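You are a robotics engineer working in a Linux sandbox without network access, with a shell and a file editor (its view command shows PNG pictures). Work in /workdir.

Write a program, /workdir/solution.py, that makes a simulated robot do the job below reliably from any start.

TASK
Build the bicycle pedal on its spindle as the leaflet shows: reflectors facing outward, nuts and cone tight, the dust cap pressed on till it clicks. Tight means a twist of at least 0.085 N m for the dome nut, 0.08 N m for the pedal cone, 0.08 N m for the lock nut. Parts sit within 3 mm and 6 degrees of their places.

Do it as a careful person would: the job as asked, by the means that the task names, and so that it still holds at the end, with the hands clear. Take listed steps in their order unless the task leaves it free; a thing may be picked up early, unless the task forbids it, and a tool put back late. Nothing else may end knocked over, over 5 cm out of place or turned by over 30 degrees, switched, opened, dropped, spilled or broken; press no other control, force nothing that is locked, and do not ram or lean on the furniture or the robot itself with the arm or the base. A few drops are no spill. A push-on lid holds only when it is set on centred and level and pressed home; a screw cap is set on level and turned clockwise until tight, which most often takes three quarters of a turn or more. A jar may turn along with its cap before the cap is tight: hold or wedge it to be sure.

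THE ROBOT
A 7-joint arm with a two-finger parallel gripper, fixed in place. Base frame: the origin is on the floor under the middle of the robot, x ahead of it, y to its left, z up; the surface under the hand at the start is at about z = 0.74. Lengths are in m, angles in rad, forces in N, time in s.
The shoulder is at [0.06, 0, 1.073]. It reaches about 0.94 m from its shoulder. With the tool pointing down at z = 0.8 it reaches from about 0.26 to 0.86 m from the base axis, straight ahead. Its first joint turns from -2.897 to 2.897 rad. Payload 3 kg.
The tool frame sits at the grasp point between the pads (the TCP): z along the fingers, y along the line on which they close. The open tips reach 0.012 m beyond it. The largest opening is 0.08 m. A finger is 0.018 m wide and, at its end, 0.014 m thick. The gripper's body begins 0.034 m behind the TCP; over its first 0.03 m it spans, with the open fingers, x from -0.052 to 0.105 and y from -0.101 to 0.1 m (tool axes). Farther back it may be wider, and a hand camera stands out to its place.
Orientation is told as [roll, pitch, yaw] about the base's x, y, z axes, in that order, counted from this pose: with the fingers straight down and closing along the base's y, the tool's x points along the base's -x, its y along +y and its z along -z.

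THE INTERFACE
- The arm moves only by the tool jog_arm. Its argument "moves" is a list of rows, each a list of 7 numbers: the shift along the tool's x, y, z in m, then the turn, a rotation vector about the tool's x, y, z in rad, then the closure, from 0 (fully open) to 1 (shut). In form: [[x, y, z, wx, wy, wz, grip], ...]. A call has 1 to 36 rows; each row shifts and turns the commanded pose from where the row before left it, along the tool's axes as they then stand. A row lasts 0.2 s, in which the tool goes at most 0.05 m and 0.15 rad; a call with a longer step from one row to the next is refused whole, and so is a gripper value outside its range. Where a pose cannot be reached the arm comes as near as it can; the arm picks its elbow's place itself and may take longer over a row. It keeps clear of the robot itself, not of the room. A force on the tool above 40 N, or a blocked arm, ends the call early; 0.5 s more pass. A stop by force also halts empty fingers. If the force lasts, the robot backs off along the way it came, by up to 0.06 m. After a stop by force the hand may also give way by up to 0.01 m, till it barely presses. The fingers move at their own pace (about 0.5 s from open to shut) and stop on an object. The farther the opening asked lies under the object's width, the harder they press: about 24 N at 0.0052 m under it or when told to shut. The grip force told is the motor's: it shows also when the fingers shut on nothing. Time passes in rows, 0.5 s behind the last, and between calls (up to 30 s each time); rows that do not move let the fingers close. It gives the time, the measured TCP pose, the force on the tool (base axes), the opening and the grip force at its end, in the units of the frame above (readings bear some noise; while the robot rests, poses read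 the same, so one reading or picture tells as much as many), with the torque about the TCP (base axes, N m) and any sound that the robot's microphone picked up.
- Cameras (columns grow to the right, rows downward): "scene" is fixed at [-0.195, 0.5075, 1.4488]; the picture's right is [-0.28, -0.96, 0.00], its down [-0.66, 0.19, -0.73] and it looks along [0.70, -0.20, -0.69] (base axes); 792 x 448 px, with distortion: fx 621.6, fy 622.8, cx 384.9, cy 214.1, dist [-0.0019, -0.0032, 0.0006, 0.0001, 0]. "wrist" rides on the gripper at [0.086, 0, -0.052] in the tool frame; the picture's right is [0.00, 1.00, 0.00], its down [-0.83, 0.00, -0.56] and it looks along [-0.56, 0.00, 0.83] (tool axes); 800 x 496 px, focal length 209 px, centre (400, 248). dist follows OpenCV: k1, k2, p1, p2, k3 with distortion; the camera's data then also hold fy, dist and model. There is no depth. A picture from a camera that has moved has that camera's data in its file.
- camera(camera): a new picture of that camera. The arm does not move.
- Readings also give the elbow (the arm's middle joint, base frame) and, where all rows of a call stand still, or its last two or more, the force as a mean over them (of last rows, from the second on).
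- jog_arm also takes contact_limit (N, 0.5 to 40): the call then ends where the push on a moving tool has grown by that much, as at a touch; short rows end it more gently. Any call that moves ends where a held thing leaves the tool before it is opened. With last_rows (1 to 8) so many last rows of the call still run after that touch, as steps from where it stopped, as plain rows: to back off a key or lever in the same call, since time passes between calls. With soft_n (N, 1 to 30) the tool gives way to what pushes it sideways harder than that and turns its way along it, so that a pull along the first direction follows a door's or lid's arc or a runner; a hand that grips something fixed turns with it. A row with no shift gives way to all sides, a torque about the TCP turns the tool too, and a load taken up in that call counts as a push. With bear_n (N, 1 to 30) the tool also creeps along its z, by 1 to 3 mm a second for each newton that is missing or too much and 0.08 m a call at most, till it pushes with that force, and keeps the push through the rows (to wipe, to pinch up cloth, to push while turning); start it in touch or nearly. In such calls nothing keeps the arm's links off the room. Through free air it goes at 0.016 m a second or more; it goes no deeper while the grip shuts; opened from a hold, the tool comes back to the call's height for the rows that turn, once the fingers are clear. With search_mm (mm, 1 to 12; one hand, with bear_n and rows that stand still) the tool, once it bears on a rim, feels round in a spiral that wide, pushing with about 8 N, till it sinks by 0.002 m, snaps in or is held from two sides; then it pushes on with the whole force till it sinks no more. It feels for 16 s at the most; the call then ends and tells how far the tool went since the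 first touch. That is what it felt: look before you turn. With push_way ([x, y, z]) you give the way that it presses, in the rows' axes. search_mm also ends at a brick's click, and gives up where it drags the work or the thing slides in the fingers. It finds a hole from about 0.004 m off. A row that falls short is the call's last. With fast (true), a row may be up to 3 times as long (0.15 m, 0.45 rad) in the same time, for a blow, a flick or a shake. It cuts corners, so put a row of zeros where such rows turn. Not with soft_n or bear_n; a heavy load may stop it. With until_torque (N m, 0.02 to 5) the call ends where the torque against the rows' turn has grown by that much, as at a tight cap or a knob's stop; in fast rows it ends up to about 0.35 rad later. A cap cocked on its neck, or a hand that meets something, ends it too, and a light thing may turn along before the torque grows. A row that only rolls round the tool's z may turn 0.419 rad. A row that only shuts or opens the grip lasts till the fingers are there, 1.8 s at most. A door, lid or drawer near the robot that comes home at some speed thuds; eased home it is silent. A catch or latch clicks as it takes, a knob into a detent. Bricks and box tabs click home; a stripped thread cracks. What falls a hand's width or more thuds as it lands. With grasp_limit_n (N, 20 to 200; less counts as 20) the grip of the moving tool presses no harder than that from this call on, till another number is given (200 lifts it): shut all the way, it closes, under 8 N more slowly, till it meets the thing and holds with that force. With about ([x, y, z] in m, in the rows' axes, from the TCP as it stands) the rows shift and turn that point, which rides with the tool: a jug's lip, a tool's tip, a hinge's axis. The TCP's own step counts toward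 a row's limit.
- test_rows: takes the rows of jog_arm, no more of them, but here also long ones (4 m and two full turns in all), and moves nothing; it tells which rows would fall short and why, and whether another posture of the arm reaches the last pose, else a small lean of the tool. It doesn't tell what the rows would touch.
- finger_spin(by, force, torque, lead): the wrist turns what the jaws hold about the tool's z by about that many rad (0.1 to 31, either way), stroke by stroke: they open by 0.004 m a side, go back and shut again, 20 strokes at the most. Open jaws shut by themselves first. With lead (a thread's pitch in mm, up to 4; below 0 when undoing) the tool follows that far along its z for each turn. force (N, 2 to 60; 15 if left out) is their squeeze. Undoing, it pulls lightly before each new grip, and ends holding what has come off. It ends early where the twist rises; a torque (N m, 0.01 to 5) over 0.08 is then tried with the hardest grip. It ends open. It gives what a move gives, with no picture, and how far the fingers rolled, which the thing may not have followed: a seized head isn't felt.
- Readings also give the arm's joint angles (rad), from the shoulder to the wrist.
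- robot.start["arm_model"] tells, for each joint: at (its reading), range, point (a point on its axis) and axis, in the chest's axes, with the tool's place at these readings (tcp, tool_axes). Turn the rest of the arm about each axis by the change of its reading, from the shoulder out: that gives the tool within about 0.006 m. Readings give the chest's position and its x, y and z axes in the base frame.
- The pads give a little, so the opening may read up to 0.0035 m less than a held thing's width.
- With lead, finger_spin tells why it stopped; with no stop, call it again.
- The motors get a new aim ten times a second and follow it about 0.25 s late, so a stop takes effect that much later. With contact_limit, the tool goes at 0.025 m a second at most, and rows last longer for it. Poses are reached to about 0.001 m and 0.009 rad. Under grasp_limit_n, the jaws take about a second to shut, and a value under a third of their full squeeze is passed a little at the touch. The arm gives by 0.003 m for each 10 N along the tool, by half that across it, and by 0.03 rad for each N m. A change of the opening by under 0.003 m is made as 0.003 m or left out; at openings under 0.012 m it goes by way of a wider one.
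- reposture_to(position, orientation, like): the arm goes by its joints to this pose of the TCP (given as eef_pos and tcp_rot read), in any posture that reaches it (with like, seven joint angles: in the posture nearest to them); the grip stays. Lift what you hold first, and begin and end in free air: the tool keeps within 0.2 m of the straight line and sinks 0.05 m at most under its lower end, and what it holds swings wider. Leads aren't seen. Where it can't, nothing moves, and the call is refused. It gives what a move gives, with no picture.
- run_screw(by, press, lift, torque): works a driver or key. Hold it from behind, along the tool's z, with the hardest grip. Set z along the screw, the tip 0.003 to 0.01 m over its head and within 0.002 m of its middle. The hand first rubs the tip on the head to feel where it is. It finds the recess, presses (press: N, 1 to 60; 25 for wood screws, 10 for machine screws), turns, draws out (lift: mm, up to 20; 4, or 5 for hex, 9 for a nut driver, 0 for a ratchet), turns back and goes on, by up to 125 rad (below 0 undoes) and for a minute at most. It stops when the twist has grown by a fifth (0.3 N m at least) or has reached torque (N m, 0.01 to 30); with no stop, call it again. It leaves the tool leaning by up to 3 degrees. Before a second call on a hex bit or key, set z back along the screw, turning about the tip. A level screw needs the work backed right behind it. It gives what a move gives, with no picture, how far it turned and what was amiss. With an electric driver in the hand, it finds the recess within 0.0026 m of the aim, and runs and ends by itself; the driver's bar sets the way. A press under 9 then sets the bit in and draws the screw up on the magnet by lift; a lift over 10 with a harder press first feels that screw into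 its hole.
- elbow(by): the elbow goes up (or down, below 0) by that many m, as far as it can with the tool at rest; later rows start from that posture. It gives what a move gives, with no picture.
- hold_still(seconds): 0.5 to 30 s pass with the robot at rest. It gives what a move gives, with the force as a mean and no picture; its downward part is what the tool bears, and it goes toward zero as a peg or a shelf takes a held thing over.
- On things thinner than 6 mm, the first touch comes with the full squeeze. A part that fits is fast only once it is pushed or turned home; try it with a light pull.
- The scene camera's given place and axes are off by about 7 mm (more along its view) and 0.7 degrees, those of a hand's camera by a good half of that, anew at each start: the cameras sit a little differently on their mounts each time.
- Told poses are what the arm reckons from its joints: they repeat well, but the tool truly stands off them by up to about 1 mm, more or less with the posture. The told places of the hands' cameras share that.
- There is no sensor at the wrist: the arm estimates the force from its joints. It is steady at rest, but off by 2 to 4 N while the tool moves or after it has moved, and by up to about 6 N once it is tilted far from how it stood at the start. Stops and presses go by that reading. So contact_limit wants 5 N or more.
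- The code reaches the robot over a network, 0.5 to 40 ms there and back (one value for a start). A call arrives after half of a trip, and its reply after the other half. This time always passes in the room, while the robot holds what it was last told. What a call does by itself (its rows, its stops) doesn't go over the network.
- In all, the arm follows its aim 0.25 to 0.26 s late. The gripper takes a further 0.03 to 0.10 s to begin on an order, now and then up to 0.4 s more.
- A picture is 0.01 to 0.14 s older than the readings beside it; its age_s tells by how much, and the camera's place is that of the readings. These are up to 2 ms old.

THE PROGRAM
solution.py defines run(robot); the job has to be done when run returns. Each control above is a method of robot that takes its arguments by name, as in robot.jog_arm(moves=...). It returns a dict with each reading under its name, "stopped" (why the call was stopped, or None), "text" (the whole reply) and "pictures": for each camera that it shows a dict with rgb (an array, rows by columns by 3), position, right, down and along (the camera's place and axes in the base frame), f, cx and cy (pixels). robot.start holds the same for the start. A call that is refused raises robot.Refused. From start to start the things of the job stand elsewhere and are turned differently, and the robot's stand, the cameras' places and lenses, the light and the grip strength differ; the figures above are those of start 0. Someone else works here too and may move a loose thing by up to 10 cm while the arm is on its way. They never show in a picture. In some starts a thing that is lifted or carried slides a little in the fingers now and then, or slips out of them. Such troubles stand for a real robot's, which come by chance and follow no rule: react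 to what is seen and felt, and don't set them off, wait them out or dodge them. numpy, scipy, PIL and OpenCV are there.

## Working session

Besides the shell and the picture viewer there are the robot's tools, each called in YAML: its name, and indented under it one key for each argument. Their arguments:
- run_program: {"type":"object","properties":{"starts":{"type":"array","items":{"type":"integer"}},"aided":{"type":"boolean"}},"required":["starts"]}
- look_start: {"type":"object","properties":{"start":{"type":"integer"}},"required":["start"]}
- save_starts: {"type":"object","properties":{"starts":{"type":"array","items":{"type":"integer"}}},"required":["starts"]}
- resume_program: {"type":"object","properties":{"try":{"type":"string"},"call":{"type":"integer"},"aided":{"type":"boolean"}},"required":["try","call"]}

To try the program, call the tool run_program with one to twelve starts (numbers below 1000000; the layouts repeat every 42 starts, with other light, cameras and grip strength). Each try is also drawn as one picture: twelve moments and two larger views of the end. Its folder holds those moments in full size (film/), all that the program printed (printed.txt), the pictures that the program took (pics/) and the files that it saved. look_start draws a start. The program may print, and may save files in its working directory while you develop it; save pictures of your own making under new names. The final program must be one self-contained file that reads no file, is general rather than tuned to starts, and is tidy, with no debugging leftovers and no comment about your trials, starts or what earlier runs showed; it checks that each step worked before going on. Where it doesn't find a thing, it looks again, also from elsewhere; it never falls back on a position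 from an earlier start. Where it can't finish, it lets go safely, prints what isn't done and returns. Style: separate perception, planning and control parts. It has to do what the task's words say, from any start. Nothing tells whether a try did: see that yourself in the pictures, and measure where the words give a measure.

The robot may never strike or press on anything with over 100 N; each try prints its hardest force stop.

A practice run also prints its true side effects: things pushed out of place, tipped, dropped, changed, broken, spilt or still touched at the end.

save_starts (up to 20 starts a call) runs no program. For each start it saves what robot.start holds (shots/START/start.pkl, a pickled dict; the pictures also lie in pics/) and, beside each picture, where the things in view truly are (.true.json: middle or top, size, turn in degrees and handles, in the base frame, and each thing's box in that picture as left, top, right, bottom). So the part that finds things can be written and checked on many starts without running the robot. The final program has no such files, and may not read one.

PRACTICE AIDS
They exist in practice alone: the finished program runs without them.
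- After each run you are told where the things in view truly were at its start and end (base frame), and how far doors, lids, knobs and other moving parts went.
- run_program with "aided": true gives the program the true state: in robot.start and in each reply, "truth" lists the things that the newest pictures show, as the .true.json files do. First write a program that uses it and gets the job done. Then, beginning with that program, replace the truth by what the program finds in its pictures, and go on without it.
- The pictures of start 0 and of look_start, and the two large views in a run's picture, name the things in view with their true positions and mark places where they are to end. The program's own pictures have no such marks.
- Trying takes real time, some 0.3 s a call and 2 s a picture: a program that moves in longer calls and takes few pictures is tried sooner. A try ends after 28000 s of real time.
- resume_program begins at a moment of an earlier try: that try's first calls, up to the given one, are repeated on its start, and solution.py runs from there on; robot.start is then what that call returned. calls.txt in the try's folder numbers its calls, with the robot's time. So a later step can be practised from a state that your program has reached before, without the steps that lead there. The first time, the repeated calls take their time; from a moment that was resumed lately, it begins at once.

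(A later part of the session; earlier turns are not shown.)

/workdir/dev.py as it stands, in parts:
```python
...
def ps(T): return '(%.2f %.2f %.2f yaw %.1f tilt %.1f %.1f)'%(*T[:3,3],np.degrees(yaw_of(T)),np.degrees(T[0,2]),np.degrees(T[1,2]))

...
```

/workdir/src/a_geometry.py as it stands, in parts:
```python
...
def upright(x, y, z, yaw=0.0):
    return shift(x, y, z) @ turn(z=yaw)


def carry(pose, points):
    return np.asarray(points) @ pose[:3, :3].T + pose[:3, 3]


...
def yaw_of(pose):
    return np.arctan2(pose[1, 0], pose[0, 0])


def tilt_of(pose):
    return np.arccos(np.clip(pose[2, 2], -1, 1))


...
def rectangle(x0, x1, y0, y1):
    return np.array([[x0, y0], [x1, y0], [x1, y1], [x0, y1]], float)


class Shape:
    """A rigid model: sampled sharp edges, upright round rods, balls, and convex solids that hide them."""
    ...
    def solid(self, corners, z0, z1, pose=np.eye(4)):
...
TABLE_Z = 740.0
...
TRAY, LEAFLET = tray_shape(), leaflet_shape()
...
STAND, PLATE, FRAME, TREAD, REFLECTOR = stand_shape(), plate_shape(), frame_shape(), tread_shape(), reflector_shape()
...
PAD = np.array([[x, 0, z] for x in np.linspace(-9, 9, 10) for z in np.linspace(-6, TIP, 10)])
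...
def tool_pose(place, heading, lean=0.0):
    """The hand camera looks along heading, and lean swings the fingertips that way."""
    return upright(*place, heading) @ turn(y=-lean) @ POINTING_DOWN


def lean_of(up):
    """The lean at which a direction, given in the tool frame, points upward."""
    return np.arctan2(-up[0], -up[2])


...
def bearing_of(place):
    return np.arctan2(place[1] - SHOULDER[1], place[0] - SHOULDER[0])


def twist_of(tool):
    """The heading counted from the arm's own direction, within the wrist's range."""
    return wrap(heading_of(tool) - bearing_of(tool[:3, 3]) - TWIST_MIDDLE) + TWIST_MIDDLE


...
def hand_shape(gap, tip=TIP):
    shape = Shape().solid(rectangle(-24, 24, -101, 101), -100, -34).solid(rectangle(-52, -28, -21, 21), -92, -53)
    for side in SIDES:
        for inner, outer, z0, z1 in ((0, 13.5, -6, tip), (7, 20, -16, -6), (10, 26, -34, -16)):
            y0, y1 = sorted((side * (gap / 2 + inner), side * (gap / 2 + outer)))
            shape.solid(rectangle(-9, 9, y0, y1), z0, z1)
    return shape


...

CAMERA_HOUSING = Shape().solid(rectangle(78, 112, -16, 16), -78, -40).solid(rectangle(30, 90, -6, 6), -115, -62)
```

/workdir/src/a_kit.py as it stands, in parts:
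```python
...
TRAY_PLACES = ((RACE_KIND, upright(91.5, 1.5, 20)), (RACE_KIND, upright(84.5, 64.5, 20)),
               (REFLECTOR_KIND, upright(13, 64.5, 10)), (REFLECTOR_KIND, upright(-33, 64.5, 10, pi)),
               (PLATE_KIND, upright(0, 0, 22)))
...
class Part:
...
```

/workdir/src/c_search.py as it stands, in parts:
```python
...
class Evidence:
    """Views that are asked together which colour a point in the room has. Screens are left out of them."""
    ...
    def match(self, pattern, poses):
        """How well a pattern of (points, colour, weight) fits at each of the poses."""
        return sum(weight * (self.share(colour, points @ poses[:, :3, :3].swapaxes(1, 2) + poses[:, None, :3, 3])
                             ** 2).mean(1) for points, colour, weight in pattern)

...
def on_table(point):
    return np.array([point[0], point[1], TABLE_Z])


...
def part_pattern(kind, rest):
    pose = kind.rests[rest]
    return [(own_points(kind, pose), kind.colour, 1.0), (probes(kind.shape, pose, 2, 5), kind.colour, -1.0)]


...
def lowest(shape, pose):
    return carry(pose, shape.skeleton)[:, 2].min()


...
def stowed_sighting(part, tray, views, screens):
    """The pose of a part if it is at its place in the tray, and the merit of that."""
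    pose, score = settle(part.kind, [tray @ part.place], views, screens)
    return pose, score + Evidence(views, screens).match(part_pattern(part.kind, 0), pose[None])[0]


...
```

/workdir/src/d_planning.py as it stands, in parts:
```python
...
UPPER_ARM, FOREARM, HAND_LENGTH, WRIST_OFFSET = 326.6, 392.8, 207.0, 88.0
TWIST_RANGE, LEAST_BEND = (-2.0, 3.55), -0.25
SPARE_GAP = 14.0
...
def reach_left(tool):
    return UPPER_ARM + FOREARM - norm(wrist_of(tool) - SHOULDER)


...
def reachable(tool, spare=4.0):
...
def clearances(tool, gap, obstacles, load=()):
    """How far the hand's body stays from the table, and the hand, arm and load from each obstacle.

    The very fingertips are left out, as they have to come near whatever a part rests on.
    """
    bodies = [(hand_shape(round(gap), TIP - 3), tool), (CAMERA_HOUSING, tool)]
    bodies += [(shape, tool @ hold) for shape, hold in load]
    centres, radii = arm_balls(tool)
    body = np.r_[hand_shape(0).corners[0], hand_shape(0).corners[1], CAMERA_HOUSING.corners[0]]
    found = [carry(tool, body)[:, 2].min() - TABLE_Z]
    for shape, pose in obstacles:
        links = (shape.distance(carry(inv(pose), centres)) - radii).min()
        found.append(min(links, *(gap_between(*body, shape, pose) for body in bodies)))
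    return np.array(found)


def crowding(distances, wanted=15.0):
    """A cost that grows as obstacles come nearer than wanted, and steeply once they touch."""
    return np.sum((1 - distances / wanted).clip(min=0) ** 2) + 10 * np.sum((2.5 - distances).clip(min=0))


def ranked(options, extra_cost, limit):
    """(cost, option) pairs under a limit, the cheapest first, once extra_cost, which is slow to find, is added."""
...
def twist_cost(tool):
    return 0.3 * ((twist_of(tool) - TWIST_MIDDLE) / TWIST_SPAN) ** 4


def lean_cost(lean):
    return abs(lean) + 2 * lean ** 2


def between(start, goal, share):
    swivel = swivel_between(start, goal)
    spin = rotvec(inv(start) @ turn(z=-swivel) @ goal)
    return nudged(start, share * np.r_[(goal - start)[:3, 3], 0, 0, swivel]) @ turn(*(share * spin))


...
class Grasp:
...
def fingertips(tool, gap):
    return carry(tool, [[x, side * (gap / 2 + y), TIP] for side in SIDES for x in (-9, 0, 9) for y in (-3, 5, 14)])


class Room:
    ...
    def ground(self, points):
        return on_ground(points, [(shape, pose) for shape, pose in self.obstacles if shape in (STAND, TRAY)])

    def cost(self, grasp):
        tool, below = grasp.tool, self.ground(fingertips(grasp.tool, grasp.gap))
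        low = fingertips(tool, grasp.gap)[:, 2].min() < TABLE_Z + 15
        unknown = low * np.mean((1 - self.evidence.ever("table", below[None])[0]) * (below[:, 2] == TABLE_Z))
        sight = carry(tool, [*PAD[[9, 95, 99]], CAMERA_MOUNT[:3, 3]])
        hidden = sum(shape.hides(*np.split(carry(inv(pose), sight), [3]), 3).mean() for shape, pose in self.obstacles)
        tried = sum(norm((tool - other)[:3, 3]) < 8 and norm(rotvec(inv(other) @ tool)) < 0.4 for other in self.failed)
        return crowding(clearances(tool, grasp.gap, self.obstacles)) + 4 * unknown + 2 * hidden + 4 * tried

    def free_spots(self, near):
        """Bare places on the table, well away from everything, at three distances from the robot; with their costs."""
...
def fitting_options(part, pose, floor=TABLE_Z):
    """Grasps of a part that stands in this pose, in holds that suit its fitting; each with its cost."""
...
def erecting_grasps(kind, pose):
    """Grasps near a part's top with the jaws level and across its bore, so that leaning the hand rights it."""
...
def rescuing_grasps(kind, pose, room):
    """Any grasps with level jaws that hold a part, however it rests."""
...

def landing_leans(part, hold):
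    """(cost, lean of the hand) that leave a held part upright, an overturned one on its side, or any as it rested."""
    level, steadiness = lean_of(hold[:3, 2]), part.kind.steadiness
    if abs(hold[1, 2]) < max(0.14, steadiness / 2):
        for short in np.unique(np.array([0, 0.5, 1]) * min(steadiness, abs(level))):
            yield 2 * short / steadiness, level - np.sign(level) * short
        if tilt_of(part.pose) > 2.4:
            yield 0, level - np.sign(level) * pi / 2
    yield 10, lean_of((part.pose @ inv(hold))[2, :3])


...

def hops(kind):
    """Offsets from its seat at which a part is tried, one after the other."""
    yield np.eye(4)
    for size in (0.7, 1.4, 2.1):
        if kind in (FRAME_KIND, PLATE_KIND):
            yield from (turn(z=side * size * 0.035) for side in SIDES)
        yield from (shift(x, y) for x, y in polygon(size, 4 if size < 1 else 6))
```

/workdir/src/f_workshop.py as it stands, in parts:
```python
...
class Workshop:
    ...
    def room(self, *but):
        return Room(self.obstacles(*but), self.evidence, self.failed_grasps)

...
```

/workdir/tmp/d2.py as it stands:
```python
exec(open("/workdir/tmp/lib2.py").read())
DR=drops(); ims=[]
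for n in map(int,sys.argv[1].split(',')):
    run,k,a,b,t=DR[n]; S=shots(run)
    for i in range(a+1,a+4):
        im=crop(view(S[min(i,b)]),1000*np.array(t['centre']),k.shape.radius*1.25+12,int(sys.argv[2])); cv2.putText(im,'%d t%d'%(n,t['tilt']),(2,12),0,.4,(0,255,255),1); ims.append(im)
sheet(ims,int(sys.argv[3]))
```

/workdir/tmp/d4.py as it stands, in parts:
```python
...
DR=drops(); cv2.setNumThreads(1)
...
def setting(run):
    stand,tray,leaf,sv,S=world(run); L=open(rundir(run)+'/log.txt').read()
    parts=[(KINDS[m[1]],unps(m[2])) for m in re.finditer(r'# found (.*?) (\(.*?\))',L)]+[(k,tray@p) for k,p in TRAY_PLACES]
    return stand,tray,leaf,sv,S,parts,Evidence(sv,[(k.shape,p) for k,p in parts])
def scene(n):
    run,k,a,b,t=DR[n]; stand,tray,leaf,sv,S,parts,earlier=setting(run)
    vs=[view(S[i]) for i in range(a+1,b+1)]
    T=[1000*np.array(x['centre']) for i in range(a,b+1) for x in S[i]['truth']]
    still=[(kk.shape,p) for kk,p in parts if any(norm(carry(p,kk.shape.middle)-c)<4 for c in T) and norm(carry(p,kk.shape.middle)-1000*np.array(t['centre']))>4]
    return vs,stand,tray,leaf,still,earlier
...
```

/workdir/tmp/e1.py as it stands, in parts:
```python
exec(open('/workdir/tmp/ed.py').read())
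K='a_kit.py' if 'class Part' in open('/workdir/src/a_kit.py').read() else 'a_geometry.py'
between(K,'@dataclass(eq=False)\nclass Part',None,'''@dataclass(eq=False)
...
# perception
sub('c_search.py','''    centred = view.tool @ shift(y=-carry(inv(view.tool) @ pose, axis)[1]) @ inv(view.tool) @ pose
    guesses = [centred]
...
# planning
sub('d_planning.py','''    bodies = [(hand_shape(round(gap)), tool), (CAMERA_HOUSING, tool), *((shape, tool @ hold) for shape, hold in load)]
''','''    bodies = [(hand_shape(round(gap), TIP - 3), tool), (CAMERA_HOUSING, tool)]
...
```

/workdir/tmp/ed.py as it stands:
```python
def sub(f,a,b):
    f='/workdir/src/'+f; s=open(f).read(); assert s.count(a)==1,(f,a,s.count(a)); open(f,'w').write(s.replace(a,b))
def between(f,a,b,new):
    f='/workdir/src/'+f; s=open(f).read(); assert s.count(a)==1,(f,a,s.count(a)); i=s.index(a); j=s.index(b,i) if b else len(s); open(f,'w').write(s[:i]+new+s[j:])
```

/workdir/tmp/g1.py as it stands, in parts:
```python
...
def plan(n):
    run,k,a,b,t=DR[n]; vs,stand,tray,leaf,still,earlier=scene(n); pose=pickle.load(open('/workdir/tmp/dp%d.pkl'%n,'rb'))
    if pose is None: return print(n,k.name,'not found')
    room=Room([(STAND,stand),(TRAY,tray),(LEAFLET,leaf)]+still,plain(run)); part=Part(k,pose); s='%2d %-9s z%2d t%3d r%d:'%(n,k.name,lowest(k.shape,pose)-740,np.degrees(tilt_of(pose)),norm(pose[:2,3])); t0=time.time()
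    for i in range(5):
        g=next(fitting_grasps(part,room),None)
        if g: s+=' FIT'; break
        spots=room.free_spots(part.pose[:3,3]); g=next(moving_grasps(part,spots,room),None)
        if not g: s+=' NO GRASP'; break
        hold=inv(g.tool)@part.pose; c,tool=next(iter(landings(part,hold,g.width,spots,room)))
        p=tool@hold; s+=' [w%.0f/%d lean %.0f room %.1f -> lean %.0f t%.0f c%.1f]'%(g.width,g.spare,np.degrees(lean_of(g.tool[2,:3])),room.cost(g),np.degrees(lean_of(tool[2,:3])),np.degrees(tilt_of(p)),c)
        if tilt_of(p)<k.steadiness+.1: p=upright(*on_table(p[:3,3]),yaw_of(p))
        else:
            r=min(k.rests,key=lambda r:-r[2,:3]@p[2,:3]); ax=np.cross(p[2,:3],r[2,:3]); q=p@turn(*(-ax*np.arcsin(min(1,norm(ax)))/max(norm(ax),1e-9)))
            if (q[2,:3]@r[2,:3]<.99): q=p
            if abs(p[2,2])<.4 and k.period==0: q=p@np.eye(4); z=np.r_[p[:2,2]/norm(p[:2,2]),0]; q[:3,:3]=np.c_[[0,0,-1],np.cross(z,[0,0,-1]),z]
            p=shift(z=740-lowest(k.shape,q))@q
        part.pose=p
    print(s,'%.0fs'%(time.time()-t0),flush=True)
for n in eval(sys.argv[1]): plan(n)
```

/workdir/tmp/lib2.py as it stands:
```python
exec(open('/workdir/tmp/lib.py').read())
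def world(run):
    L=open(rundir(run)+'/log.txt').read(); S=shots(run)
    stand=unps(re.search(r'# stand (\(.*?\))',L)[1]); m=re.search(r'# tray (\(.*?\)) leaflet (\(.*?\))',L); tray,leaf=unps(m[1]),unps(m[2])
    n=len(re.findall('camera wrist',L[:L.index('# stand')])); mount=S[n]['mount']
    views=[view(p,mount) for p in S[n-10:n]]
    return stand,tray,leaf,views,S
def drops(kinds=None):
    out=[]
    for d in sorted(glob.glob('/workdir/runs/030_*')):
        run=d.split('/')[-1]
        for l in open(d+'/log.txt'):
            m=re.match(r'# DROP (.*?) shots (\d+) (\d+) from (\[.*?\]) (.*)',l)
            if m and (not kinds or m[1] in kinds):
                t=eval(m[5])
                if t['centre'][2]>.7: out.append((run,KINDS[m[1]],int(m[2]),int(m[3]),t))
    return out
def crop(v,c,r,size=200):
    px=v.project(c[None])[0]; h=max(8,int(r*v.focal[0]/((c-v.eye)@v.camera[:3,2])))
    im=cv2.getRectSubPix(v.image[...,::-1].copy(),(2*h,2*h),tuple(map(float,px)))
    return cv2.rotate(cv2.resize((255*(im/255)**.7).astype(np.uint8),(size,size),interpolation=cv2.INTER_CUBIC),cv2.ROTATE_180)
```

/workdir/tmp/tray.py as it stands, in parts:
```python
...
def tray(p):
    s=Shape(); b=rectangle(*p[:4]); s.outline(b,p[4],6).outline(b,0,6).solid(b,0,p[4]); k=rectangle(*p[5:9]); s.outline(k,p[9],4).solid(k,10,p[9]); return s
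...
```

```bash
cd /workdir; cat > tmp/e2.py <<'EOF'
exec(open('/workdir/tmp/ed.py').read())
P='d_planning.py'
sub('a_geometry.py','''    shape = Shape().solid(rectangle(-24, 24, -101, 101), -100, -34).solid(rectangle(-52, -28, -21, 21), -92, -53)
''','''    shape = Shape().solid(rectangle(-24, 24, -101, 101), -100, -34).solid(rectangle(-52, -28, -21, 21), -92, -53)
    shape.solid(rectangle(-32, -24, -50, 50), -100, -42)
''')
sub(P,'''    found = [carry(tool, body)[:, 2].min() - TABLE_Z]
    for shape''','''    found = [min(carry(tool, body)[:, 2].min(), (centres[:, 2] - radii).min()) - TABLE_Z]
    for shape''')
sub(P,'''    """How far the hand's body stays from the table, and the hand, arm and load from each obstacle.''','''    """How far the hand's body and the arm stay from the table, and the hand, arm and load from each obstacle.''')
sub(P,'TWIST_RANGE, LEAST_BEND = (-2.0, 3.55), -0.25','TWIST_RANGE, LEAST_BEND, MOST_LEAN = (-2.0, 3.55), -0.25, 1.0')
between(P,'def landing_leans','def hops','''def landing_leans(kind, pose, hold):
    """(cost, lean of the hand) that leave a held part upright, an overturned one on its side, or any as it rested."""
    level, options = lean_of(hold[:3, 2]), [(10, lean_of((pose @ inv(hold))[2, :3]))]
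    if abs(hold[1, 2]) < max(0.14, kind.steadiness / 2):
        for short in np.unique(np.array([0, 0.5, 1]) * min(kind.steadiness, abs(level))):
            options.append((2 * short / kind.steadiness, level - np.sign(level) * short))
        if tilt_of(pose) > 2.4:
            options.append((0, level - np.sign(level) * pi / 2))
    return [(cost + lean_cost(lean), lean) for cost, lean in options if abs(lean) < MOST_LEAN]


def least_landing_cost(kind, pose, grasp):
    return min(landing_leans(kind, pose, inv(grasp.tool) @ pose))[0]


def prospect(part, pose):
    """The cost of going on with a part from this pose, if nothing stands near it."""
    kind = part.kind
    if tilt_of(pose) < 0.6:
        standing = upright(*on_table(pose[:3, 3]), yaw_of(pose))
        return min((cost for cost, _ in fitting_options(part, standing)), default=np.inf) if kind.period > pi else 0
    options = [(cost + least_landing_cost(kind, pose, grasp), grasp.tool) for cost, grasp in erecting_grasps(kind, pose)]
    ways = ranked(options, lambda tool: crowding(clearances(tool, 0, ())) if reachable(tool, 20) else np.inf, 8)
    return next(ways, (8,))[0] / 2


def landings(part, hold, width, spots, room):
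    """(cost, tool pose) pairs that leave a held part at one of the spots, the best first."""
    options = []
    for cost, lean in landing_leans(part.kind, part.pose, hold):
        tool = tool_pose((0, 0, 0), 0, lean)
        foot, tips = lowest(part.kind.shape, tool @ hold), carry(tool, PAD)[:, 2].min() - 0.5
        for (spot_cost, spot), twist in product(spots, np.arange(12) * pi / 6):
            tool = tool_pose(spot - [0, 0, min(foot, tips)], bearing_of(spot) + twist, lean)
            if reachable(tool, 15):
                inward = max(0, -np.cos(twist) * np.sin(lean))
                options.append((cost + max(foot - tips, 0) + spot_cost + twist_cost(tool) + inward, tool))
    return ranked(options, lambda tool: room.cost(Grasp(tool, width)) + prospect(part, tool @ hold), 30)


def moving_grasps(part, spots, room):
    """Grasps to bring a part that is too far away, hemmed in or not upright to one of the spots, the best first."""
    def further_cost(grasp):
        ways = landings(part, inv(grasp.tool) @ pose, grasp.width, spots, room)
        return next(ways, (np.inf,))[0] - least_landing_cost(kind, pose, grasp)

    kind, pose = part.kind, part.pose
    options = [(cost + twist_cost(grasp.tool) + least_landing_cost(kind, pose, grasp), grasp)
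               for cost, grasp in chain(erecting_grasps(kind, pose), rescuing_grasps(kind, pose, room))
               if reachable(grasp.tool)]
    free = ranked(options, lambda grasp: room.cost(grasp) + 0.2 * (reach_left(grasp.tool) < 10), 40)
    for batch in iter(lambda: list(islice(free, 8)), []):
        yield from (grasp for _, grasp in ranked(batch, further_cost, 45))


''')
EOF
python3 tmp/e2.py; sed -i 's/r=min(k.rests,key=lambda r:-r\[2,:3\]@p\[2,:3\])/r=min([turn(y=pi\/2)@turn(z=a) for a in QUARTERS]+[turn(y=pi),turn()],key=lambda r:-r[2,:3]@p[2,:3])/' tmp/g1.py
(python3 tmp/g1.py 'range(30)' > tmp/o1.txt 2>&1 &  python3 tmp/g1.py 'range(30,60)' > tmp/o2.txt 2>&1; wait); cat tmp/o1.txt tmp/o2.txt | grep -v ": FIT" | cut -c1-200
```

```text
 0 reflector z 0 t 90 r793: [w32/14 lean 0 room 0.6 -> lean 0 t90 c12.0] [w16/14 lean 0 room 0.0 -> lean 0 t90 c12.0] [w16/14 lean 0 room 0.0 -> lean 0 t90 c12.0] [w16/14 lean 0 room 0.0 -> lean 0 t90
 1 lock nut  z 0 t  0 r618: [w16/14 lean 0 room 0.2 -> lean 0 t0 c0.0] FIT 1s
 2 reflector z10 t 90 r790: [w59/6 lean -17 room 2.2 -> lean -17 t90 c12.9] [w16/14 lean 0 room 0.0 -> lean 0 t90 c12.0] [w16/14 lean 0 room 0.0 -> lean 0 t90 c12.0] [w16/14 lean 0 room 0.0 -> lean 0 
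 3 tread     z-1 t 90 r668: [w24/14 lean 0 room 0.5 -> lean 0 t90 c12.0] [w24/14 lean -35 room 0.6 -> lean 50 t5 c5.0] FIT 11s
 5 ball race z 9 t 22 r713: [w18/14 lean -17 room 1.2 -> lean 4 t6 c1.1] FIT 2s
 7 frame     z 0 t  0 r905: [w24/14 lean 35 room 0.0 -> lean 35 t0 c1.4] FIT 1s
8 cone not found
 9 reflector z-1 t 69 r587: [w16/14 lean 0 room 0.5 -> lean 0 t69 c11.3] [w16/14 lean -50 room 0.1 -> lean 40 t0 c1.8] FIT 8s
10 tread     z 0 t 90 r849: [w24/14 lean 0 room 0.2 -> lean 0 t90 c12.0] [w24/14 lean 0 room 0.0 -> lean 0 t90 c12.0] [w24/14 lean -50 room 0.1 -> lean 40 t0 c1.7] FIT 18s
11 dome nut  z29 t 87 r656: NO GRASP 1s
13 tread     z 0 t 90 r581: [w27/14 lean 0 room 0.0 -> lean 0 t90 c12.1] [w27/14 lean -50 room 0.1 -> lean 40 t0 c1.7] FIT 6s
14 frame     z-3 t 89 r775: [w61/14 lean 10 room 0.0 -> lean 10 t89 c13.1] [w61/14 lean -45 room 0.0 -> lean 45 t0 c2.0] FIT 5s
15 reflector z 0 t104 r649: [w16/14 lean 0 room 0.0 -> lean 0 t105 c12.7] [w16/14 lean 0 room 0.0 -> lean 0 t90 c12.0] [w16/14 lean -50 room 0.1 -> lean 40 t0 c1.8] FIT 12s
17 lock nut  z29 t 47 r665: NO GRASP 1s
19 tread     z 0 t 90 r753: [w24/14 lean 0 room 0.0 -> lean 0 t91 c12.0] [w24/14 lean -45 room 0.2 -> lean 45 t0 c2.2] FIT 12s
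20 tread     z-1 t 90 r838: [w24/14 lean 15 room 0.0 -> lean 15 t91 c12.4] [w24/14 lean -50 room 0.1 -> lean 40 t0 c1.7] FIT 11s
21 frame     z 0 t100 r768: [w61/14 lean -50 room 0.1 -> lean 51 t1 c2.5] FIT 1s
22 ball race z10 t  0 r654: [w18/6 lean 0 room 23.0 -> lean 0 t0 c0.6] FIT 7s
23 reflector z 0 t 88 r664: [w59/14 lean 0 room 0.1 -> lean 0 t89 c12.0] [w16/14 lean -50 room 0.1 -> lean 40 t0 c1.8] FIT 8s
24 reflector z10 t145 r656: NO GRASP 0s
25 cone      z-1 t 91 r689: [w20/14 lean -15 room 0.0 -> lean -15 t91 c12.5] [w20/14 lean -45 room 0.0 -> lean 25 t20 c7.0] FIT 9s
26 dust cap not found
27 dome nut  z-1 t 88 r855: [w14/14 lean 15 room 2.0 -> lean -53 t20 c4.9] FIT 2s
30 frame     z-1 t 92 r667: [w61/14 lean 0 room 0.0 -> lean 0 t93 c13.0] [w61/14 lean -45 room 0.0 -> lean 45 t0 c2.0] FIT 5s
31 tread     z 0 t 80 r701: [w27/14 lean 0 room 1.8 -> lean 0 t80 c11.8] [w27/14 lean -40 room 0.4 -> lean 48 t2 c3.8] FIT 6s
32 reflector z-1 t102 r632: [w16/14 lean -45 room 7.3 -> lean -45 t103 c14.6] [w16/14 lean -50 room 0.1 -> lean 40 t0 c1.8] FIT 6s
33 tread     z 0 t  0 r534: [w27/14 lean 0 room 0.0 -> lean -0 t0 c0.0] FIT 1s
34 dome nut  z 0 t 89 r648: [w14/14 lean 20 room 0.5 -> lean -50 t20 c5.1] FIT 2s
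35 dust cap  z 0 t 92 r598: [w30/14 lean -45 room 4.0 -> lean 30 t17 c3.3] FIT 4s
36 reflector z 0 t 79 r567: NO GRASP 1s
38 lock nut  z 0 t 92 r644: [w8/14 lean 0 room 1.3 -> lean 0 t92 c12.2] [w14/14 lean -50 room 0.1 -> lean 11 t29 c3.5] FIT 5s
39 end plate z 7 t  0 r612: NO GRASP 1s
41 reflector z 0 t103 r680: [w16/14 lean -10 room 5.3 -> lean -10 t104 c12.9] [w16/14 lean 0 room 0.0 -> lean 0 t90 c12.0] [w16/14 lean 0 room 0.0 -> lean 0 t90 c12.0] [w16/14 lean 0 room 0.0 -> lean 
42 reflector z 0 t 89 r582: [w16/14 lean -5 room 0.4 -> lean -5 t89 c12.1] [w16/14 lean 0 room 0.0 -> lean 0 t90 c12.0] [w16/14 lean -50 room 0.2 -> lean 40 t0 c1.8] FIT 14s
44 frame     z-1 t 94 r918: NO GRASP 0s
45 lock nut  z28 t  2 r699: NO GRASP 8s
46 tread     z-1 t 90 r824: [w27/14 lean -35 room 0.6 -> lean 51 t5 c5.0] FIT 5s
48 tread     z 9 t 81 r651: [w30/14 lean 10 room 0.5 -> lean 10 t81 c12.1] [w24/14 lean -45 room 0.2 -> lean 45 t0 c2.2] FIT 6s
49 end plate z 9 t 20 r661: [w31/14 lean 0 room 0.6 -> lean -20 t3 c1.3] FIT 1s
51 dust cap  z-1 t 89 r845: [w30/14 lean -45 room 0.0 -> lean 28 t17 c3.0] FIT 3s
52 reflector z 0 t 89 r674: NO GRASP 1s
53 tread     z 0 t117 r594: [w24/14 lean 0 room 0.1 -> lean 0 t118 c14.0] [w24/14 lean 0 room 0.0 -> lean 0 t90 c12.0] [w24/14 lean -40 room 0.6 -> lean 48 t2 c3.8] FIT 23s
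54 dome nut  z28 t 85 r590: NO GRASP 2s
55 cone      z 0 t180 r700: [w20/14 lean -35 room 0.0 -> lean -35 t180 c13.4] [w20/14 lean -40 room 0.0 -> lean -40 t180 c13.7] [w20/14 lean -40 room 0.0 -> lean -40 t180 c13.7] [w20/14 lean -40 room 
56 tread     z 0 t 97 r750: [w24/14 lean -40 room 0.6 -> lean -40 t97 c14.2] [w24/14 lean -50 room 0.1 -> lean 40 t0 c1.7] FIT 11s
57 frame     z-1 t 92 r671: [w61/14 lean 0 room 0.4 -> lean 0 t92 c13.0] [w61/14 lean -45 room 0.0 -> lean 45 t0 c2.0] FIT 5s
58 reflector z 0 t102 r607: [w58/14 lean 0 room 2.5 -> lean 0 t102 c12.6] [w16/14 lean -50 room 0.6 -> lean 40 t0 c1.8] FIT 7s
59 ball race z30 t  2 r634: [w18/14 lean -17 room 27.4 -> lean -16 t2 c1.5] FIT 6s
```

```bash
cd /workdir; cat > tmp/g2.py <<'EOF'
src=open('/workdir/tmp/g1.py').read().split('for n in eval')[0].replace("        spots=room","        if i==int(sys.argv[2]): dbg(part,room); return\n        spots=room")
exec(src)
def dbg(part,room):
    k,pose=part.kind,part.pose; print(ps(pose),pose[:3,2].round(2),'bearing',np.degrees(bearing_of(pose[:3,3])).round(),prospect(part,pose))
    spots=room.free_spots(pose[:3,3]); print([(round(c,1),s.round()) for c,s in spots]); names=['table','stand','tray','leaf']+['part']*20
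    O=sorted([(c+least_landing_cost(k,pose,g),g) for c,g in chain(erecting_grasps(k,pose),rescuing_grasps(k,pose,room))],key=lambda o:o[0])
    if len(sys.argv)>3: O=sorted(O,key=lambda o:room.cost(o[1]))
    print(len(O))
    for c,g in O[:10]:
        cl=clearances(g.tool,g.gap,room.obstacles)
        print('%.1f'%c,'w%.0f/%d lean %.0f twist %.0f'%(g.width,g.spare,np.degrees(lean_of(g.tool[2,:3])),np.degrees(twist_of(g.tool))),reachable(g.tool),'room %.1f'%room.cost(g),names[cl.argmin()],cl.min().round(1),'land %.1f'%next(landings(part,inv(g.tool)@pose,g.width,spots,room),(np.inf,))[0])
plan(int(sys.argv[1]))
EOF
python3 tmp/g2.py 0 1; python3 tmp/g2.py 55 0 | head -8; python3 tmp/g2.py 52 0 r | head -7; python3 tmp/g2.py 36 0 r | head -7; python3 tmp/d2.py 22,24,36,39,45,52,59,11 200 8 >/dev/null 2>&1
```

```text
(241.26 662.56 744.80 yaw -4.7 tilt 57.2 -4.0) [ 1.   -0.07  0.  ] bearing 75.0 2.019098713533618
[(np.float64(4.5), array([181., 493., 740.])), (np.float64(0.9), array([311., 553., 740.])), (np.float64(0.0), array([291., 663., 740.]))]
380
4.0 w16/14 lean 45 twist 105 True room 530.7 table -35.3 land 2.0
4.0 w16/14 lean -45 twist -75 True room 141.8 stand -9.1 land 4.5
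4.1 w16/14 lean 50 twist 105 True room 856.4 table -44.7 land 1.7
4.1 w16/14 lean 40 twist 105 True room 380.7 table -25.6 land 2.4
4.1 w16/14 lean -50 twist -75 True room 368.9 stand -22.4 land 1.8
4.1 w16/14 lean -40 twist -75 True room 0.6 stand 5.1 land 13.7
4.2 w16/14 lean 35 twist 105 True room 261.2 table -15.7 land 2.8
4.2 w16/14 lean -55 twist -75 True room 492.8 stand -35.0 land 1.4
4.2 w16/14 lean -35 twist -75 True room 0.0 part 14.5 land 13.4
5.0 w16/14 lean 45 twist 106 True room 570.3 table -35.3 land 2.0
(400.07 574.74 750.00 yaw -0.0 tilt -0.0 0.0) [-0.  0. -1.] bearing 59.0 2.01909870460004
[(np.float64(0.7), array([160., 495., 740.])), (np.float64(0.0), array([130., 535., 740.])), (np.float64(0.3), array([410., 605., 740.]))]
1776
4.0 w20/14 lean 45 twist -90 True room 433.4 table -35.3 land 7.4
4.0 w20/14 lean -45 twist 90 True room 44.5 stand -1.8 land 14.0
4.0 w20/14 lean -45 twist 105 True room 127.6 stand -10.0 land 14.0
4.0 w20/14 lean 45 twist -75 True room 516.5 table -35.3 land 7.4
4.0 w20/14 lean 45 twist -105 False room 389.6 table -35.3 land 7.3
(462.00 491.03 740.82 yaw 112.4 tilt -13.3 -55.7) [-0.23 -0.97  0.  ] bearing 51.0 4.0
[(np.float64(0.6), array([152., 501., 740.])), (np.float64(0.1), array([132., 531., 740.])), (np.float64(0.0), array([572., 461., 740.]))]
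140
11.0 w16/14 lean 0 twist 28 True room 75.3 tray -4.1 land 12.0
10.0 w16/14 lean 0 twist 28 True room 78.3 tray -4.9 land 12.0
11.2 w16/14 lean 5 twist 28 True room 78.6 tray -4.9 land 12.2
11.0 w16/14 lean 0 twist 28 True room 87.3 tray -4.9 land 12.0
(424.70 376.34 741.77 yaw -155.9 tilt 28.8 48.4) [0.5  0.84 0.19] bearing 46.0 1.647147191631107
[(np.float64(0.1), array([155., 496., 740.])), (np.float64(0.0), array([125., 536., 740.])), (np.float64(0.6), array([235., 666., 740.]))]
162
20.1 w25/6 lean 17 twist 56 True room 38.4 part -1.1 land 12.1
20.1 w25/6 lean -17 twist -124 False room 38.4 part -1.1 land 12.1
16.7 w16/6 lean -17 twist 12 True room 73.4 stand -4.7 land 12.1
16.7 w16/6 lean 17 twist 192 True room 73.4 stand -4.7 land 12.1
```

View /workdir/tmp/m1.png

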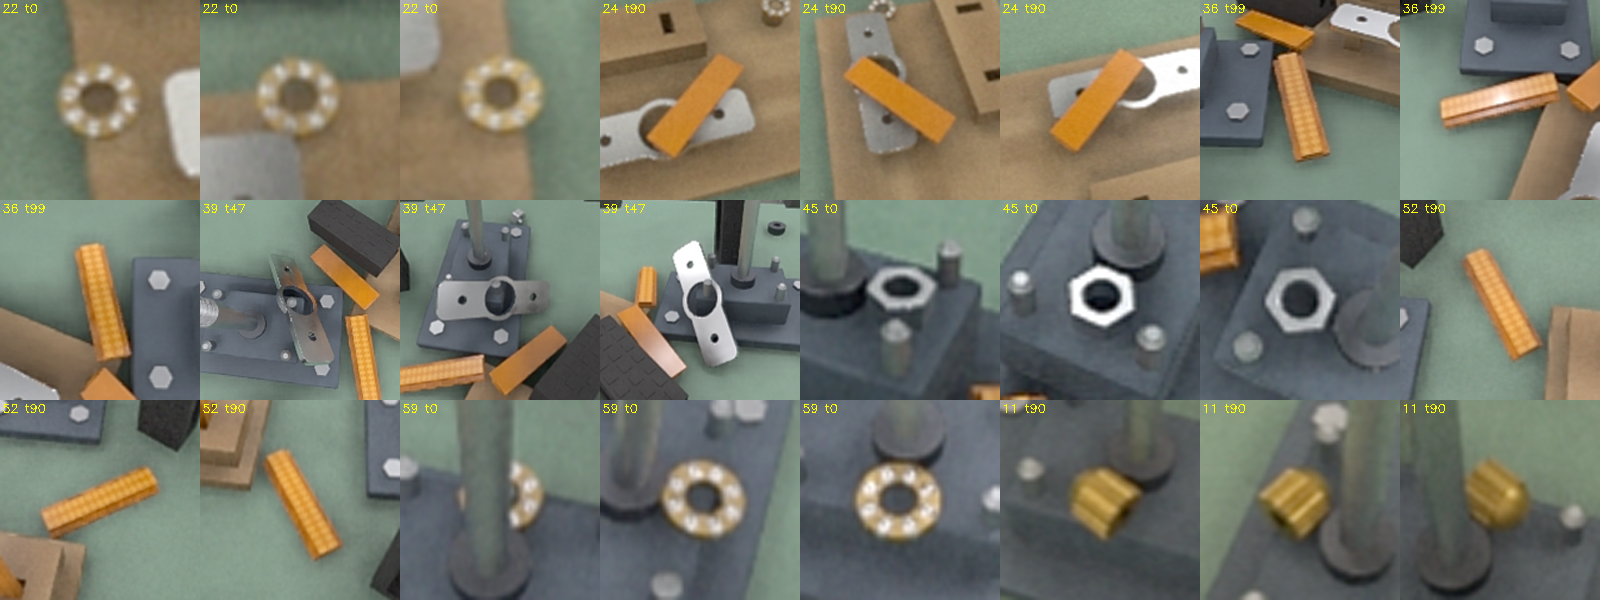

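```bash
cd /workdir; cat > tmp/e3.py <<'EOF'
exec(open('/workdir/tmp/ed.py').read())
P='d_planning.py'
between(P,'    level, options = lean_of(hold','def least_landing_cost','''    level, options = lean_of(hold[:3, 2]), [(10, lean_of((pose @ inv(hold))[2, :3]))]
    if abs(hold[1, 2]) < max(0.14, kind.steadiness / 2):
        level -= np.sign(level) * pi / 2 * (tilt_of(pose) > 2.4)
        for short in np.unique(np.array([0, 0.5, 1]) * min(kind.steadiness, abs(level))):
            options.append((2 * short / kind.steadiness, level - np.sign(level) * short))
    return [(cost + lean_cost(lean), lean) for cost, lean in options if abs(lean) < MOST_LEAN]


''')
between(P,'def prospect','def landings','''def prospect(part, pose, room):
    """The extra cost of going on with a part from this pose."""
    kind = part.kind
    if tilt_of(pose) < 0.6:
        standing = upright(*on_table(pose[:3, 3]), yaw_of(pose))
        return min((cost for cost, _ in fitting_options(part, standing)), default=np.inf) if kind.period > pi else 0
    options = [(cost + least_landing_cost(kind, pose, grasp), grasp) for cost, grasp in erecting_grasps(kind, pose)]
    ways = ranked(options, lambda grasp: room.cost(grasp) if reachable(grasp.tool, 20) else np.inf, 8)
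    return max(0, next(ways, (10,))[0] - 5)


''')
sub(P,'prospect(part, tool @ hold)','prospect(part, tool @ hold, room)')
sub(P,'''    def cost(self, grasp):
        tool, below = grasp.tool, self.ground(fingertips(grasp.tool, grasp.gap))
''','''    def cost(self, grasp):
        if clearances(grasp.tool, grasp.gap, ())[0] < 0:
            return np.inf
        tool, below = grasp.tool, self.ground(fingertips(grasp.tool, grasp.gap))
''')
EOF
python3 tmp/e3.py; (python3 tmp/g1.py 'range(30)' > tmp/o1.txt 2>&1 &  python3 tmp/g1.py 'range(30,60)' > tmp/o2.txt 2>&1; wait); cat tmp/o1.txt tmp/o2.txt | grep -v ": FIT" | sed 's/room [0-9.]* //g; s/lean //g' | cut -c1-170
```

```text
 0 reflector z 0 t 90 r793: [w32/14 0 -> 0 t90 c10.0] [w16/14 0 -> 0 t90 c10.0] [w16/14 0 -> 0 t90 c10.0] [w16/14 0 -> 0 t90 c10.0] [w16/14 0 -> 0 t90 c10.0] 8s
 1 lock nut  z 0 t  0 r618: [w16/14 0 -> 0 t0 c0.0] FIT 1s
 2 reflector z10 t 90 r790: [w59/6 -17 -> -17 t90 c10.9] [w16/14 0 -> 0 t90 c10.0] [w16/14 0 -> 0 t90 c10.0] [w16/14 0 -> 0 t90 c10.0] [w16/14 0 -> 0 t90 c10.0] 8s
 3 tread     z-1 t 90 r668: [w24/14 0 -> 0 t90 c10.0] [w24/14 -40 -> 48 t2 c3.8] FIT 2s
 5 ball race z 9 t 22 r713: [w18/14 -17 -> 4 t6 c1.1] FIT 1s
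 7 frame     z 0 t  0 r905: [w24/14 35 -> 35 t0 c1.4] FIT 1s
8 cone not found
 9 reflector z-1 t 69 r587: [w16/14 0 -> 0 t69 c10.0] [w16/14 0 -> 0 t90 c10.0] [w16/14 -50 -> 40 t0 c1.8] FIT 3s
10 tread     z 0 t 90 r849: [w24/14 0 -> 0 t90 c10.0] [w24/14 -40 -> 48 t2 c3.8] FIT 3s
11 dome nut  z29 t 87 r656: NO GRASP 1s
13 tread     z 0 t 90 r581: [w27/14 0 -> 0 t90 c10.0] [w27/14 -50 -> 40 t0 c1.7] FIT 1s
14 frame     z-3 t 89 r775: [w61/14 10 -> 10 t89 c11.1] [w61/14 -45 -> 45 t0 c2.0] FIT 2s
15 reflector z 0 t104 r649: [w16/14 0 -> 0 t105 c10.4] [w16/14 -50 -> 40 t0 c1.8] FIT 3s
17 lock nut  z29 t 47 r665: NO GRASP 1s
19 tread     z 0 t 90 r753: [w24/14 0 -> 0 t91 c10.0] [w24/14 -45 -> 45 t0 c2.2] FIT 2s
20 tread     z-1 t 90 r838: [w24/14 15 -> 15 t91 c10.4] [w24/14 -50 -> 40 t0 c1.7] FIT 2s
21 frame     z 0 t100 r768: [w61/14 -50 -> 51 t1 c2.5] FIT 1s
22 ball race z10 t  0 r654: [w18/6 0 -> 0 t0 c0.6] FIT 6s
23 reflector z 0 t 88 r664: [w59/14 0 -> 0 t89 c10.0] [w16/14 -50 -> 40 t0 c1.8] FIT 2s
24 reflector z10 t145 r656: NO GRASP 0s
25 cone      z-1 t 91 r689: [w20/14 -15 -> -15 t91 c10.4] [w20/14 -45 -> 25 t20 c7.0] FIT 1s
26 dust cap not found
27 dome nut  z-1 t 88 r855: [w14/14 15 -> -53 t20 c4.9] FIT 1s
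30 frame     z-1 t 92 r667: [w61/14 0 -> 0 t93 c11.1] [w61/14 -45 -> 45 t0 c2.0] FIT 10s
31 tread     z 0 t 80 r701: [w27/14 0 -> 0 t80 c10.0] [w27/14 0 -> 0 t90 c10.0] [w27/14 -45 -> 45 t0 c2.2] FIT 3s
32 reflector z-1 t102 r632: [w16/14 -45 -> -45 t103 c12.2] [w16/14 -50 -> 40 t0 c1.8] FIT 3s
33 tread     z 0 t  0 r534: [w27/14 0 -> -0 t0 c0.0] FIT 1s
34 dome nut  z 0 t 89 r648: [w14/14 20 -> -50 t20 c5.1] FIT 1s
35 dust cap  z 0 t 92 r598: [w30/14 -45 -> 30 t17 c3.3] FIT 1s
36 reflector z 0 t 79 r567: NO GRASP 1s
38 lock nut  z 0 t 92 r644: [w8/14 0 -> 0 t92 c10.0] [w14/14 -50 -> 11 t29 c3.5] FIT 1s
39 end plate z 7 t  0 r612: NO GRASP 1s
41 reflector z 0 t103 r680: [w16/14 -10 -> -10 t104 c11.2] [w16/14 -50 -> 40 t0 c1.8] FIT 5s
42 reflector z 0 t 89 r582: [w16/14 5 -> 5 t89 c10.1] [w16/14 0 -> 0 t90 c10.0] [w16/14 -50 -> 40 t0 c1.8] FIT 4s
44 frame     z-1 t 94 r918: NO GRASP 0s
45 lock nut  z28 t  2 r699: NO GRASP 7s
46 tread     z-1 t 90 r824: [w27/14 -35 -> 51 t5 c5.0] FIT 1s
48 tread     z 9 t 81 r651: [w30/14 10 -> 10 t81 c10.2] [w24/14 -45 -> 45 t0 c2.2] FIT 2s
49 end plate z 9 t 20 r661: [w31/14 0 -> -20 t3 c1.3] FIT 1s
51 dust cap  z-1 t 89 r845: [w30/14 -45 -> 28 t17 c3.0] FIT 1s
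52 reflector z 0 t 89 r674: NO GRASP 1s
53 tread     z 0 t117 r594: [w24/14 0 -> 0 t118 c15.0] [w24/14 0 -> 0 t90 c10.0] [w24/14 -40 -> 48 t2 c3.8] FIT 11s
54 dome nut  z28 t 85 r590: NO GRASP 1s
55 cone      z 0 t180 r700: [w20/14 -45 -> 25 t110 c4.0] [w20/14 -45 -> 25 t20 c7.0] FIT 29s
56 tread     z 0 t 97 r750: [w24/14 -40 -> -40 t97 c11.9] [w24/14 -50 -> 40 t0 c1.7] FIT 7s
57 frame     z-1 t 92 r671: [w61/14 0 -> 0 t92 c11.1] [w61/14 -45 -> 45 t0 c2.0] FIT 4s
58 reflector z 0 t102 r607: [w58/14 0 -> 0 t102 c10.1] [w16/14 -50 -> 40 t0 c1.8] FIT 2s
59 ball race z30 t  2 r634: [w18/14 -17 -> -16 t2 c1.5] FIT 6s
```

```bash
cd /workdir; cat > tmp/e4.py <<'EOF'
exec(open('/workdir/tmp/ed.py').read())
P='d_planning.py'
between(P,'def landing_leans','def prospect','''def landing_stances(kind, pose, hold):
    """(cost, lean, height) of the hand that leave a part upright, an overturned one on its side, or any as it rested."""
    level, options = lean_of(hold[:3, 2]), [(10, lean_of((pose @ inv(hold))[2, :3]))]
    if abs(hold[1, 2]) < max(0.14, kind.steadiness / 2):
        level -= np.sign(level) * pi / 2 * (tilt_of(pose) > 2.4)
        for short in np.unique(np.array([0, 0.5, 1]) * min(kind.steadiness, abs(level))):
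            options.append((2 * short / kind.steadiness, level - np.sign(level) * short))
    for cost, lean in options:
        tool = tool_pose((0, 0, 0), 0, lean)
        foot, tips = lowest(kind.shape, tool @ hold), carry(tool, PAD)[:, 2].min() - 0.5
        if abs(lean) < MOST_LEAN and carry(tool, HAND_BODY)[:, 2].min() > min(foot, tips) + 2:
            yield cost + lean_cost(lean) + max(foot - tips, 0), lean, -min(foot, tips)


def least_landing_cost(kind, pose, grasp):
    return min(landing_stances(kind, pose, inv(grasp.tool) @ pose), default=(np.inf,))[0]


''')
between(P,'    options = []\n    for cost, lean in landing_leans','    return ranked(options, lambda tool: room.cost(Grasp','''    options, stances = [], landing_stances(part.kind, part.pose, hold)
    for (cost, lean, height), (spot_cost, spot), twist in product(stances, spots, np.arange(12) * pi / 6):
        tool = tool_pose(spot + [0, 0, height], bearing_of(spot) + twist, lean)
        if reachable(tool, 15):
            inward = max(0, -np.cos(twist) * np.sin(lean))
            options.append((cost + spot_cost + twist_cost(tool) + inward, tool))
''')
sub(P,'''    body = np.r_[hand_shape(0).corners[0], hand_shape(0).corners[1], CAMERA_HOUSING.corners[0]]
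    found = [min(carry(tool, body)''','''    found = [min(carry(tool, HAND_BODY)''')
sub('a_geometry.py','''.solid(rectangle(30, 90, -6, 6), -115, -62)
''','''.solid(rectangle(30, 90, -6, 6), -115, -62)
HAND_BODY = np.concatenate([*hand_shape(0).corners[:3], CAMERA_HOUSING.corners[0]])
''')
EOF
python3 tmp/e4.py; (python3 tmp/g1.py 'range(30)' > tmp/o1.txt 2>&1 &  python3 tmp/g1.py 'range(30,60)' > tmp/o2.txt 2>&1; wait); cat tmp/o1.txt tmp/o2.txt | grep -v ": FIT" | sed 's/room [0-9.]* //g; s/lean //g' | awk -F'[' '{printf "%s:%d%s; ", substr($1,1,8), NF-1, ($0~/FIT/?"":"X")}'
```

```text
 0 refle:2;  1 lock :1;  2 refle:2;  3 tread:2;  5 ball :1;  7 frame:1; 8 cone n:0X;  9 refle:3; 10 tread:2; 11 dome :0X; 13 tread:2; 14 frame:2; 15 refle:3; 17 lock :0X; 19 tread:2; 20 tread:2; 21 frame:1; 22 ball :1; 23 refle:2; 24 refle:0X; 25 cone :2; 26 dust :0X; 27 dome :1; 30 frame:2; 31 tread:3; 32 refle:2; 33 tread:1; 34 dome :1; 35 dust :1; 36 refle:0X; 38 lock :2; 39 end p:0X; 41 refle:3; 42 refle:2; 44 frame:0X; 45 lock :0X; 46 tread:1; 48 tread:2; 49 end p:1; 51 dust :1; 52 refle:0X; 53 tread:3; 54 dome :0X; 55 cone :2; 56 tread:2; 57 frame:2; 58 refle:2; 59 ball :1; 
```

```bash
cd /workdir; cat > tmp/g3.py <<'EOF'
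exec(open('/workdir/tmp/d4.py').read().split("if __name__")[0])
import collections
R=collections.defaultdict(list)
for n in range(0,60,2):
    run,k,a,b,t=DR[n]; vs,stand,tray,leaf,still,earlier=scene(n); S=setting(run)[4]
    if min(norm(v.eye-tray[:3,3]) for v in vs)>330: continue
    T=[(x['name'],1000*np.array(x['centre'])) for i in range(a,b+1) for x in S[i]['truth']]
    for kk,pl in TRAY_PLACES:
        p=tray@pl; there=any(norm(carry(p,kk.shape.middle)-c)<4 for nm,c in T)
        scr=[(STAND,stand),(TRAY,tray),(LEAFLET,leaf)]+[(s,q) for s,q in still if norm((q-p)[:3,3])>3]
        pose,m=stowed_sighting(Part(kk,p,pl),tray,vs,scr); R[kk.name,there].append(round(float(m),2))
for k,v in sorted(R.items()): print(k,sorted(v))
EOF
python3 tmp/g3.py
```

```text
('ball race', False) [0.23, 0.24, 0.26, 0.32, 0.34, 0.36, 0.38, 0.38, 0.39, 0.4, 0.41, 0.41, 0.41, 0.42, 0.43, 0.43, 0.46, 0.47, 0.5, 0.59]
('ball race', True) [0.0, 0.0, 0.0, 0.52, 0.58, 0.58, 0.6, 0.62, 0.62, 0.63, 0.63, 0.66, 0.67, 0.68, 0.69, 0.69, 0.71, 0.71, 0.72, 0.73, 0.73, 0.73, 0.74, 0.75, 0.75, 0.76, 0.76, 0.77, 0.79, 0.8, 0.8, 0.8, 0.82, 0.82, 0.83, 0.84]
('end plate', False) [0.19, 0.24, 0.25, 0.28, 0.28]
('end plate', True) [0.0, 0.0, 0.57, 0.62, 0.64, 0.72, 0.73, 0.73, 0.74, 0.75, 0.76, 0.78, 0.84, 0.84, 0.85, 0.86, 0.86, 0.86, 0.87, 0.88, 0.88, 0.89, 0.95]
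('reflector', False) [0.0, 0.06, 0.08, 0.09, 0.1, 0.12, 0.12, 0.13, 0.15, 0.15, 0.16, 0.17, 0.17, 0.18, 0.18, 0.18, 0.19, 0.19, 0.19, 0.2, 0.22, 0.24, 0.24, 0.24, 0.25, 0.26, 0.26, 0.26, 0.26, 0.26, 0.28, 0.31, 0.32, 0.35, 0.35, 0.35, 0.37, 0.39, 0.4, 0.43, 0.46, 0.46, 0.47]
('reflector', True) [0.59, 0.6, 0.65, 0.7, 0.74, 0.74, 0.75, 0.76, 0.79, 0.86, 0.91, 0.99, 1.03]
```

```bash
cd /workdir; python3 - <<'EOF'
exec(open('/workdir/tmp/ed.py').read())
sub('c_search.py',"Evidence(views, screens).match(part_pattern(part.kind, 0)","Evidence(views).match(part_pattern(part.kind, 0)")
EOF
python3 tmp/g3.py
```

```text
('ball race', False) [0.2, 0.21, 0.26, 0.31, 0.32, 0.33, 0.34, 0.34, 0.36, 0.37, 0.38, 0.39, 0.39, 0.4, 0.41, 0.42, 0.45, 0.47, 0.56, 0.56]
('ball race', True) [-0.01, 0.0, 0.02, 0.75, 0.78, 0.8, 0.81, 0.83, 0.83, 0.83, 0.83, 0.84, 0.86, 0.89, 0.91, 0.92, 0.93, 0.93, 0.95, 0.96, 0.97, 0.97, 0.97, 0.98, 0.98, 0.99, 0.99, 1.01, 1.01, 1.02, 1.03, 1.04, 1.05, 1.07, 1.11, 1.14]
('end plate', False) [0.16, 0.28, 0.29, 0.3, 0.34]
('end plate', True) [0.01, 0.15, 0.91, 0.96, 1.05, 1.14, 1.26, 1.29, 1.29, 1.32, 1.33, 1.34, 1.35, 1.35, 1.38, 1.39, 1.41, 1.41, 1.44, 1.45, 1.45, 1.48, 1.48]
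('reflector', False) [0.0, 0.08, 0.09, 0.1, 0.1, 0.12, 0.13, 0.14, 0.14, 0.15, 0.15, 0.16, 0.16, 0.18, 0.19, 0.2, 0.2, 0.2, 0.2, 0.22, 0.22, 0.23, 0.24, 0.25, 0.25, 0.25, 0.26, 0.26, 0.26, 0.28, 0.29, 0.31, 0.32, 0.34, 0.35, 0.35, 0.37, 0.39, 0.39, 0.4, 0.4, 0.46, 0.48]
('reflector', True) [0.85, 0.88, 0.94, 1.15, 1.17, 1.19, 1.26, 1.26, 1.28, 1.3, 1.3, 1.31, 1.38]
```

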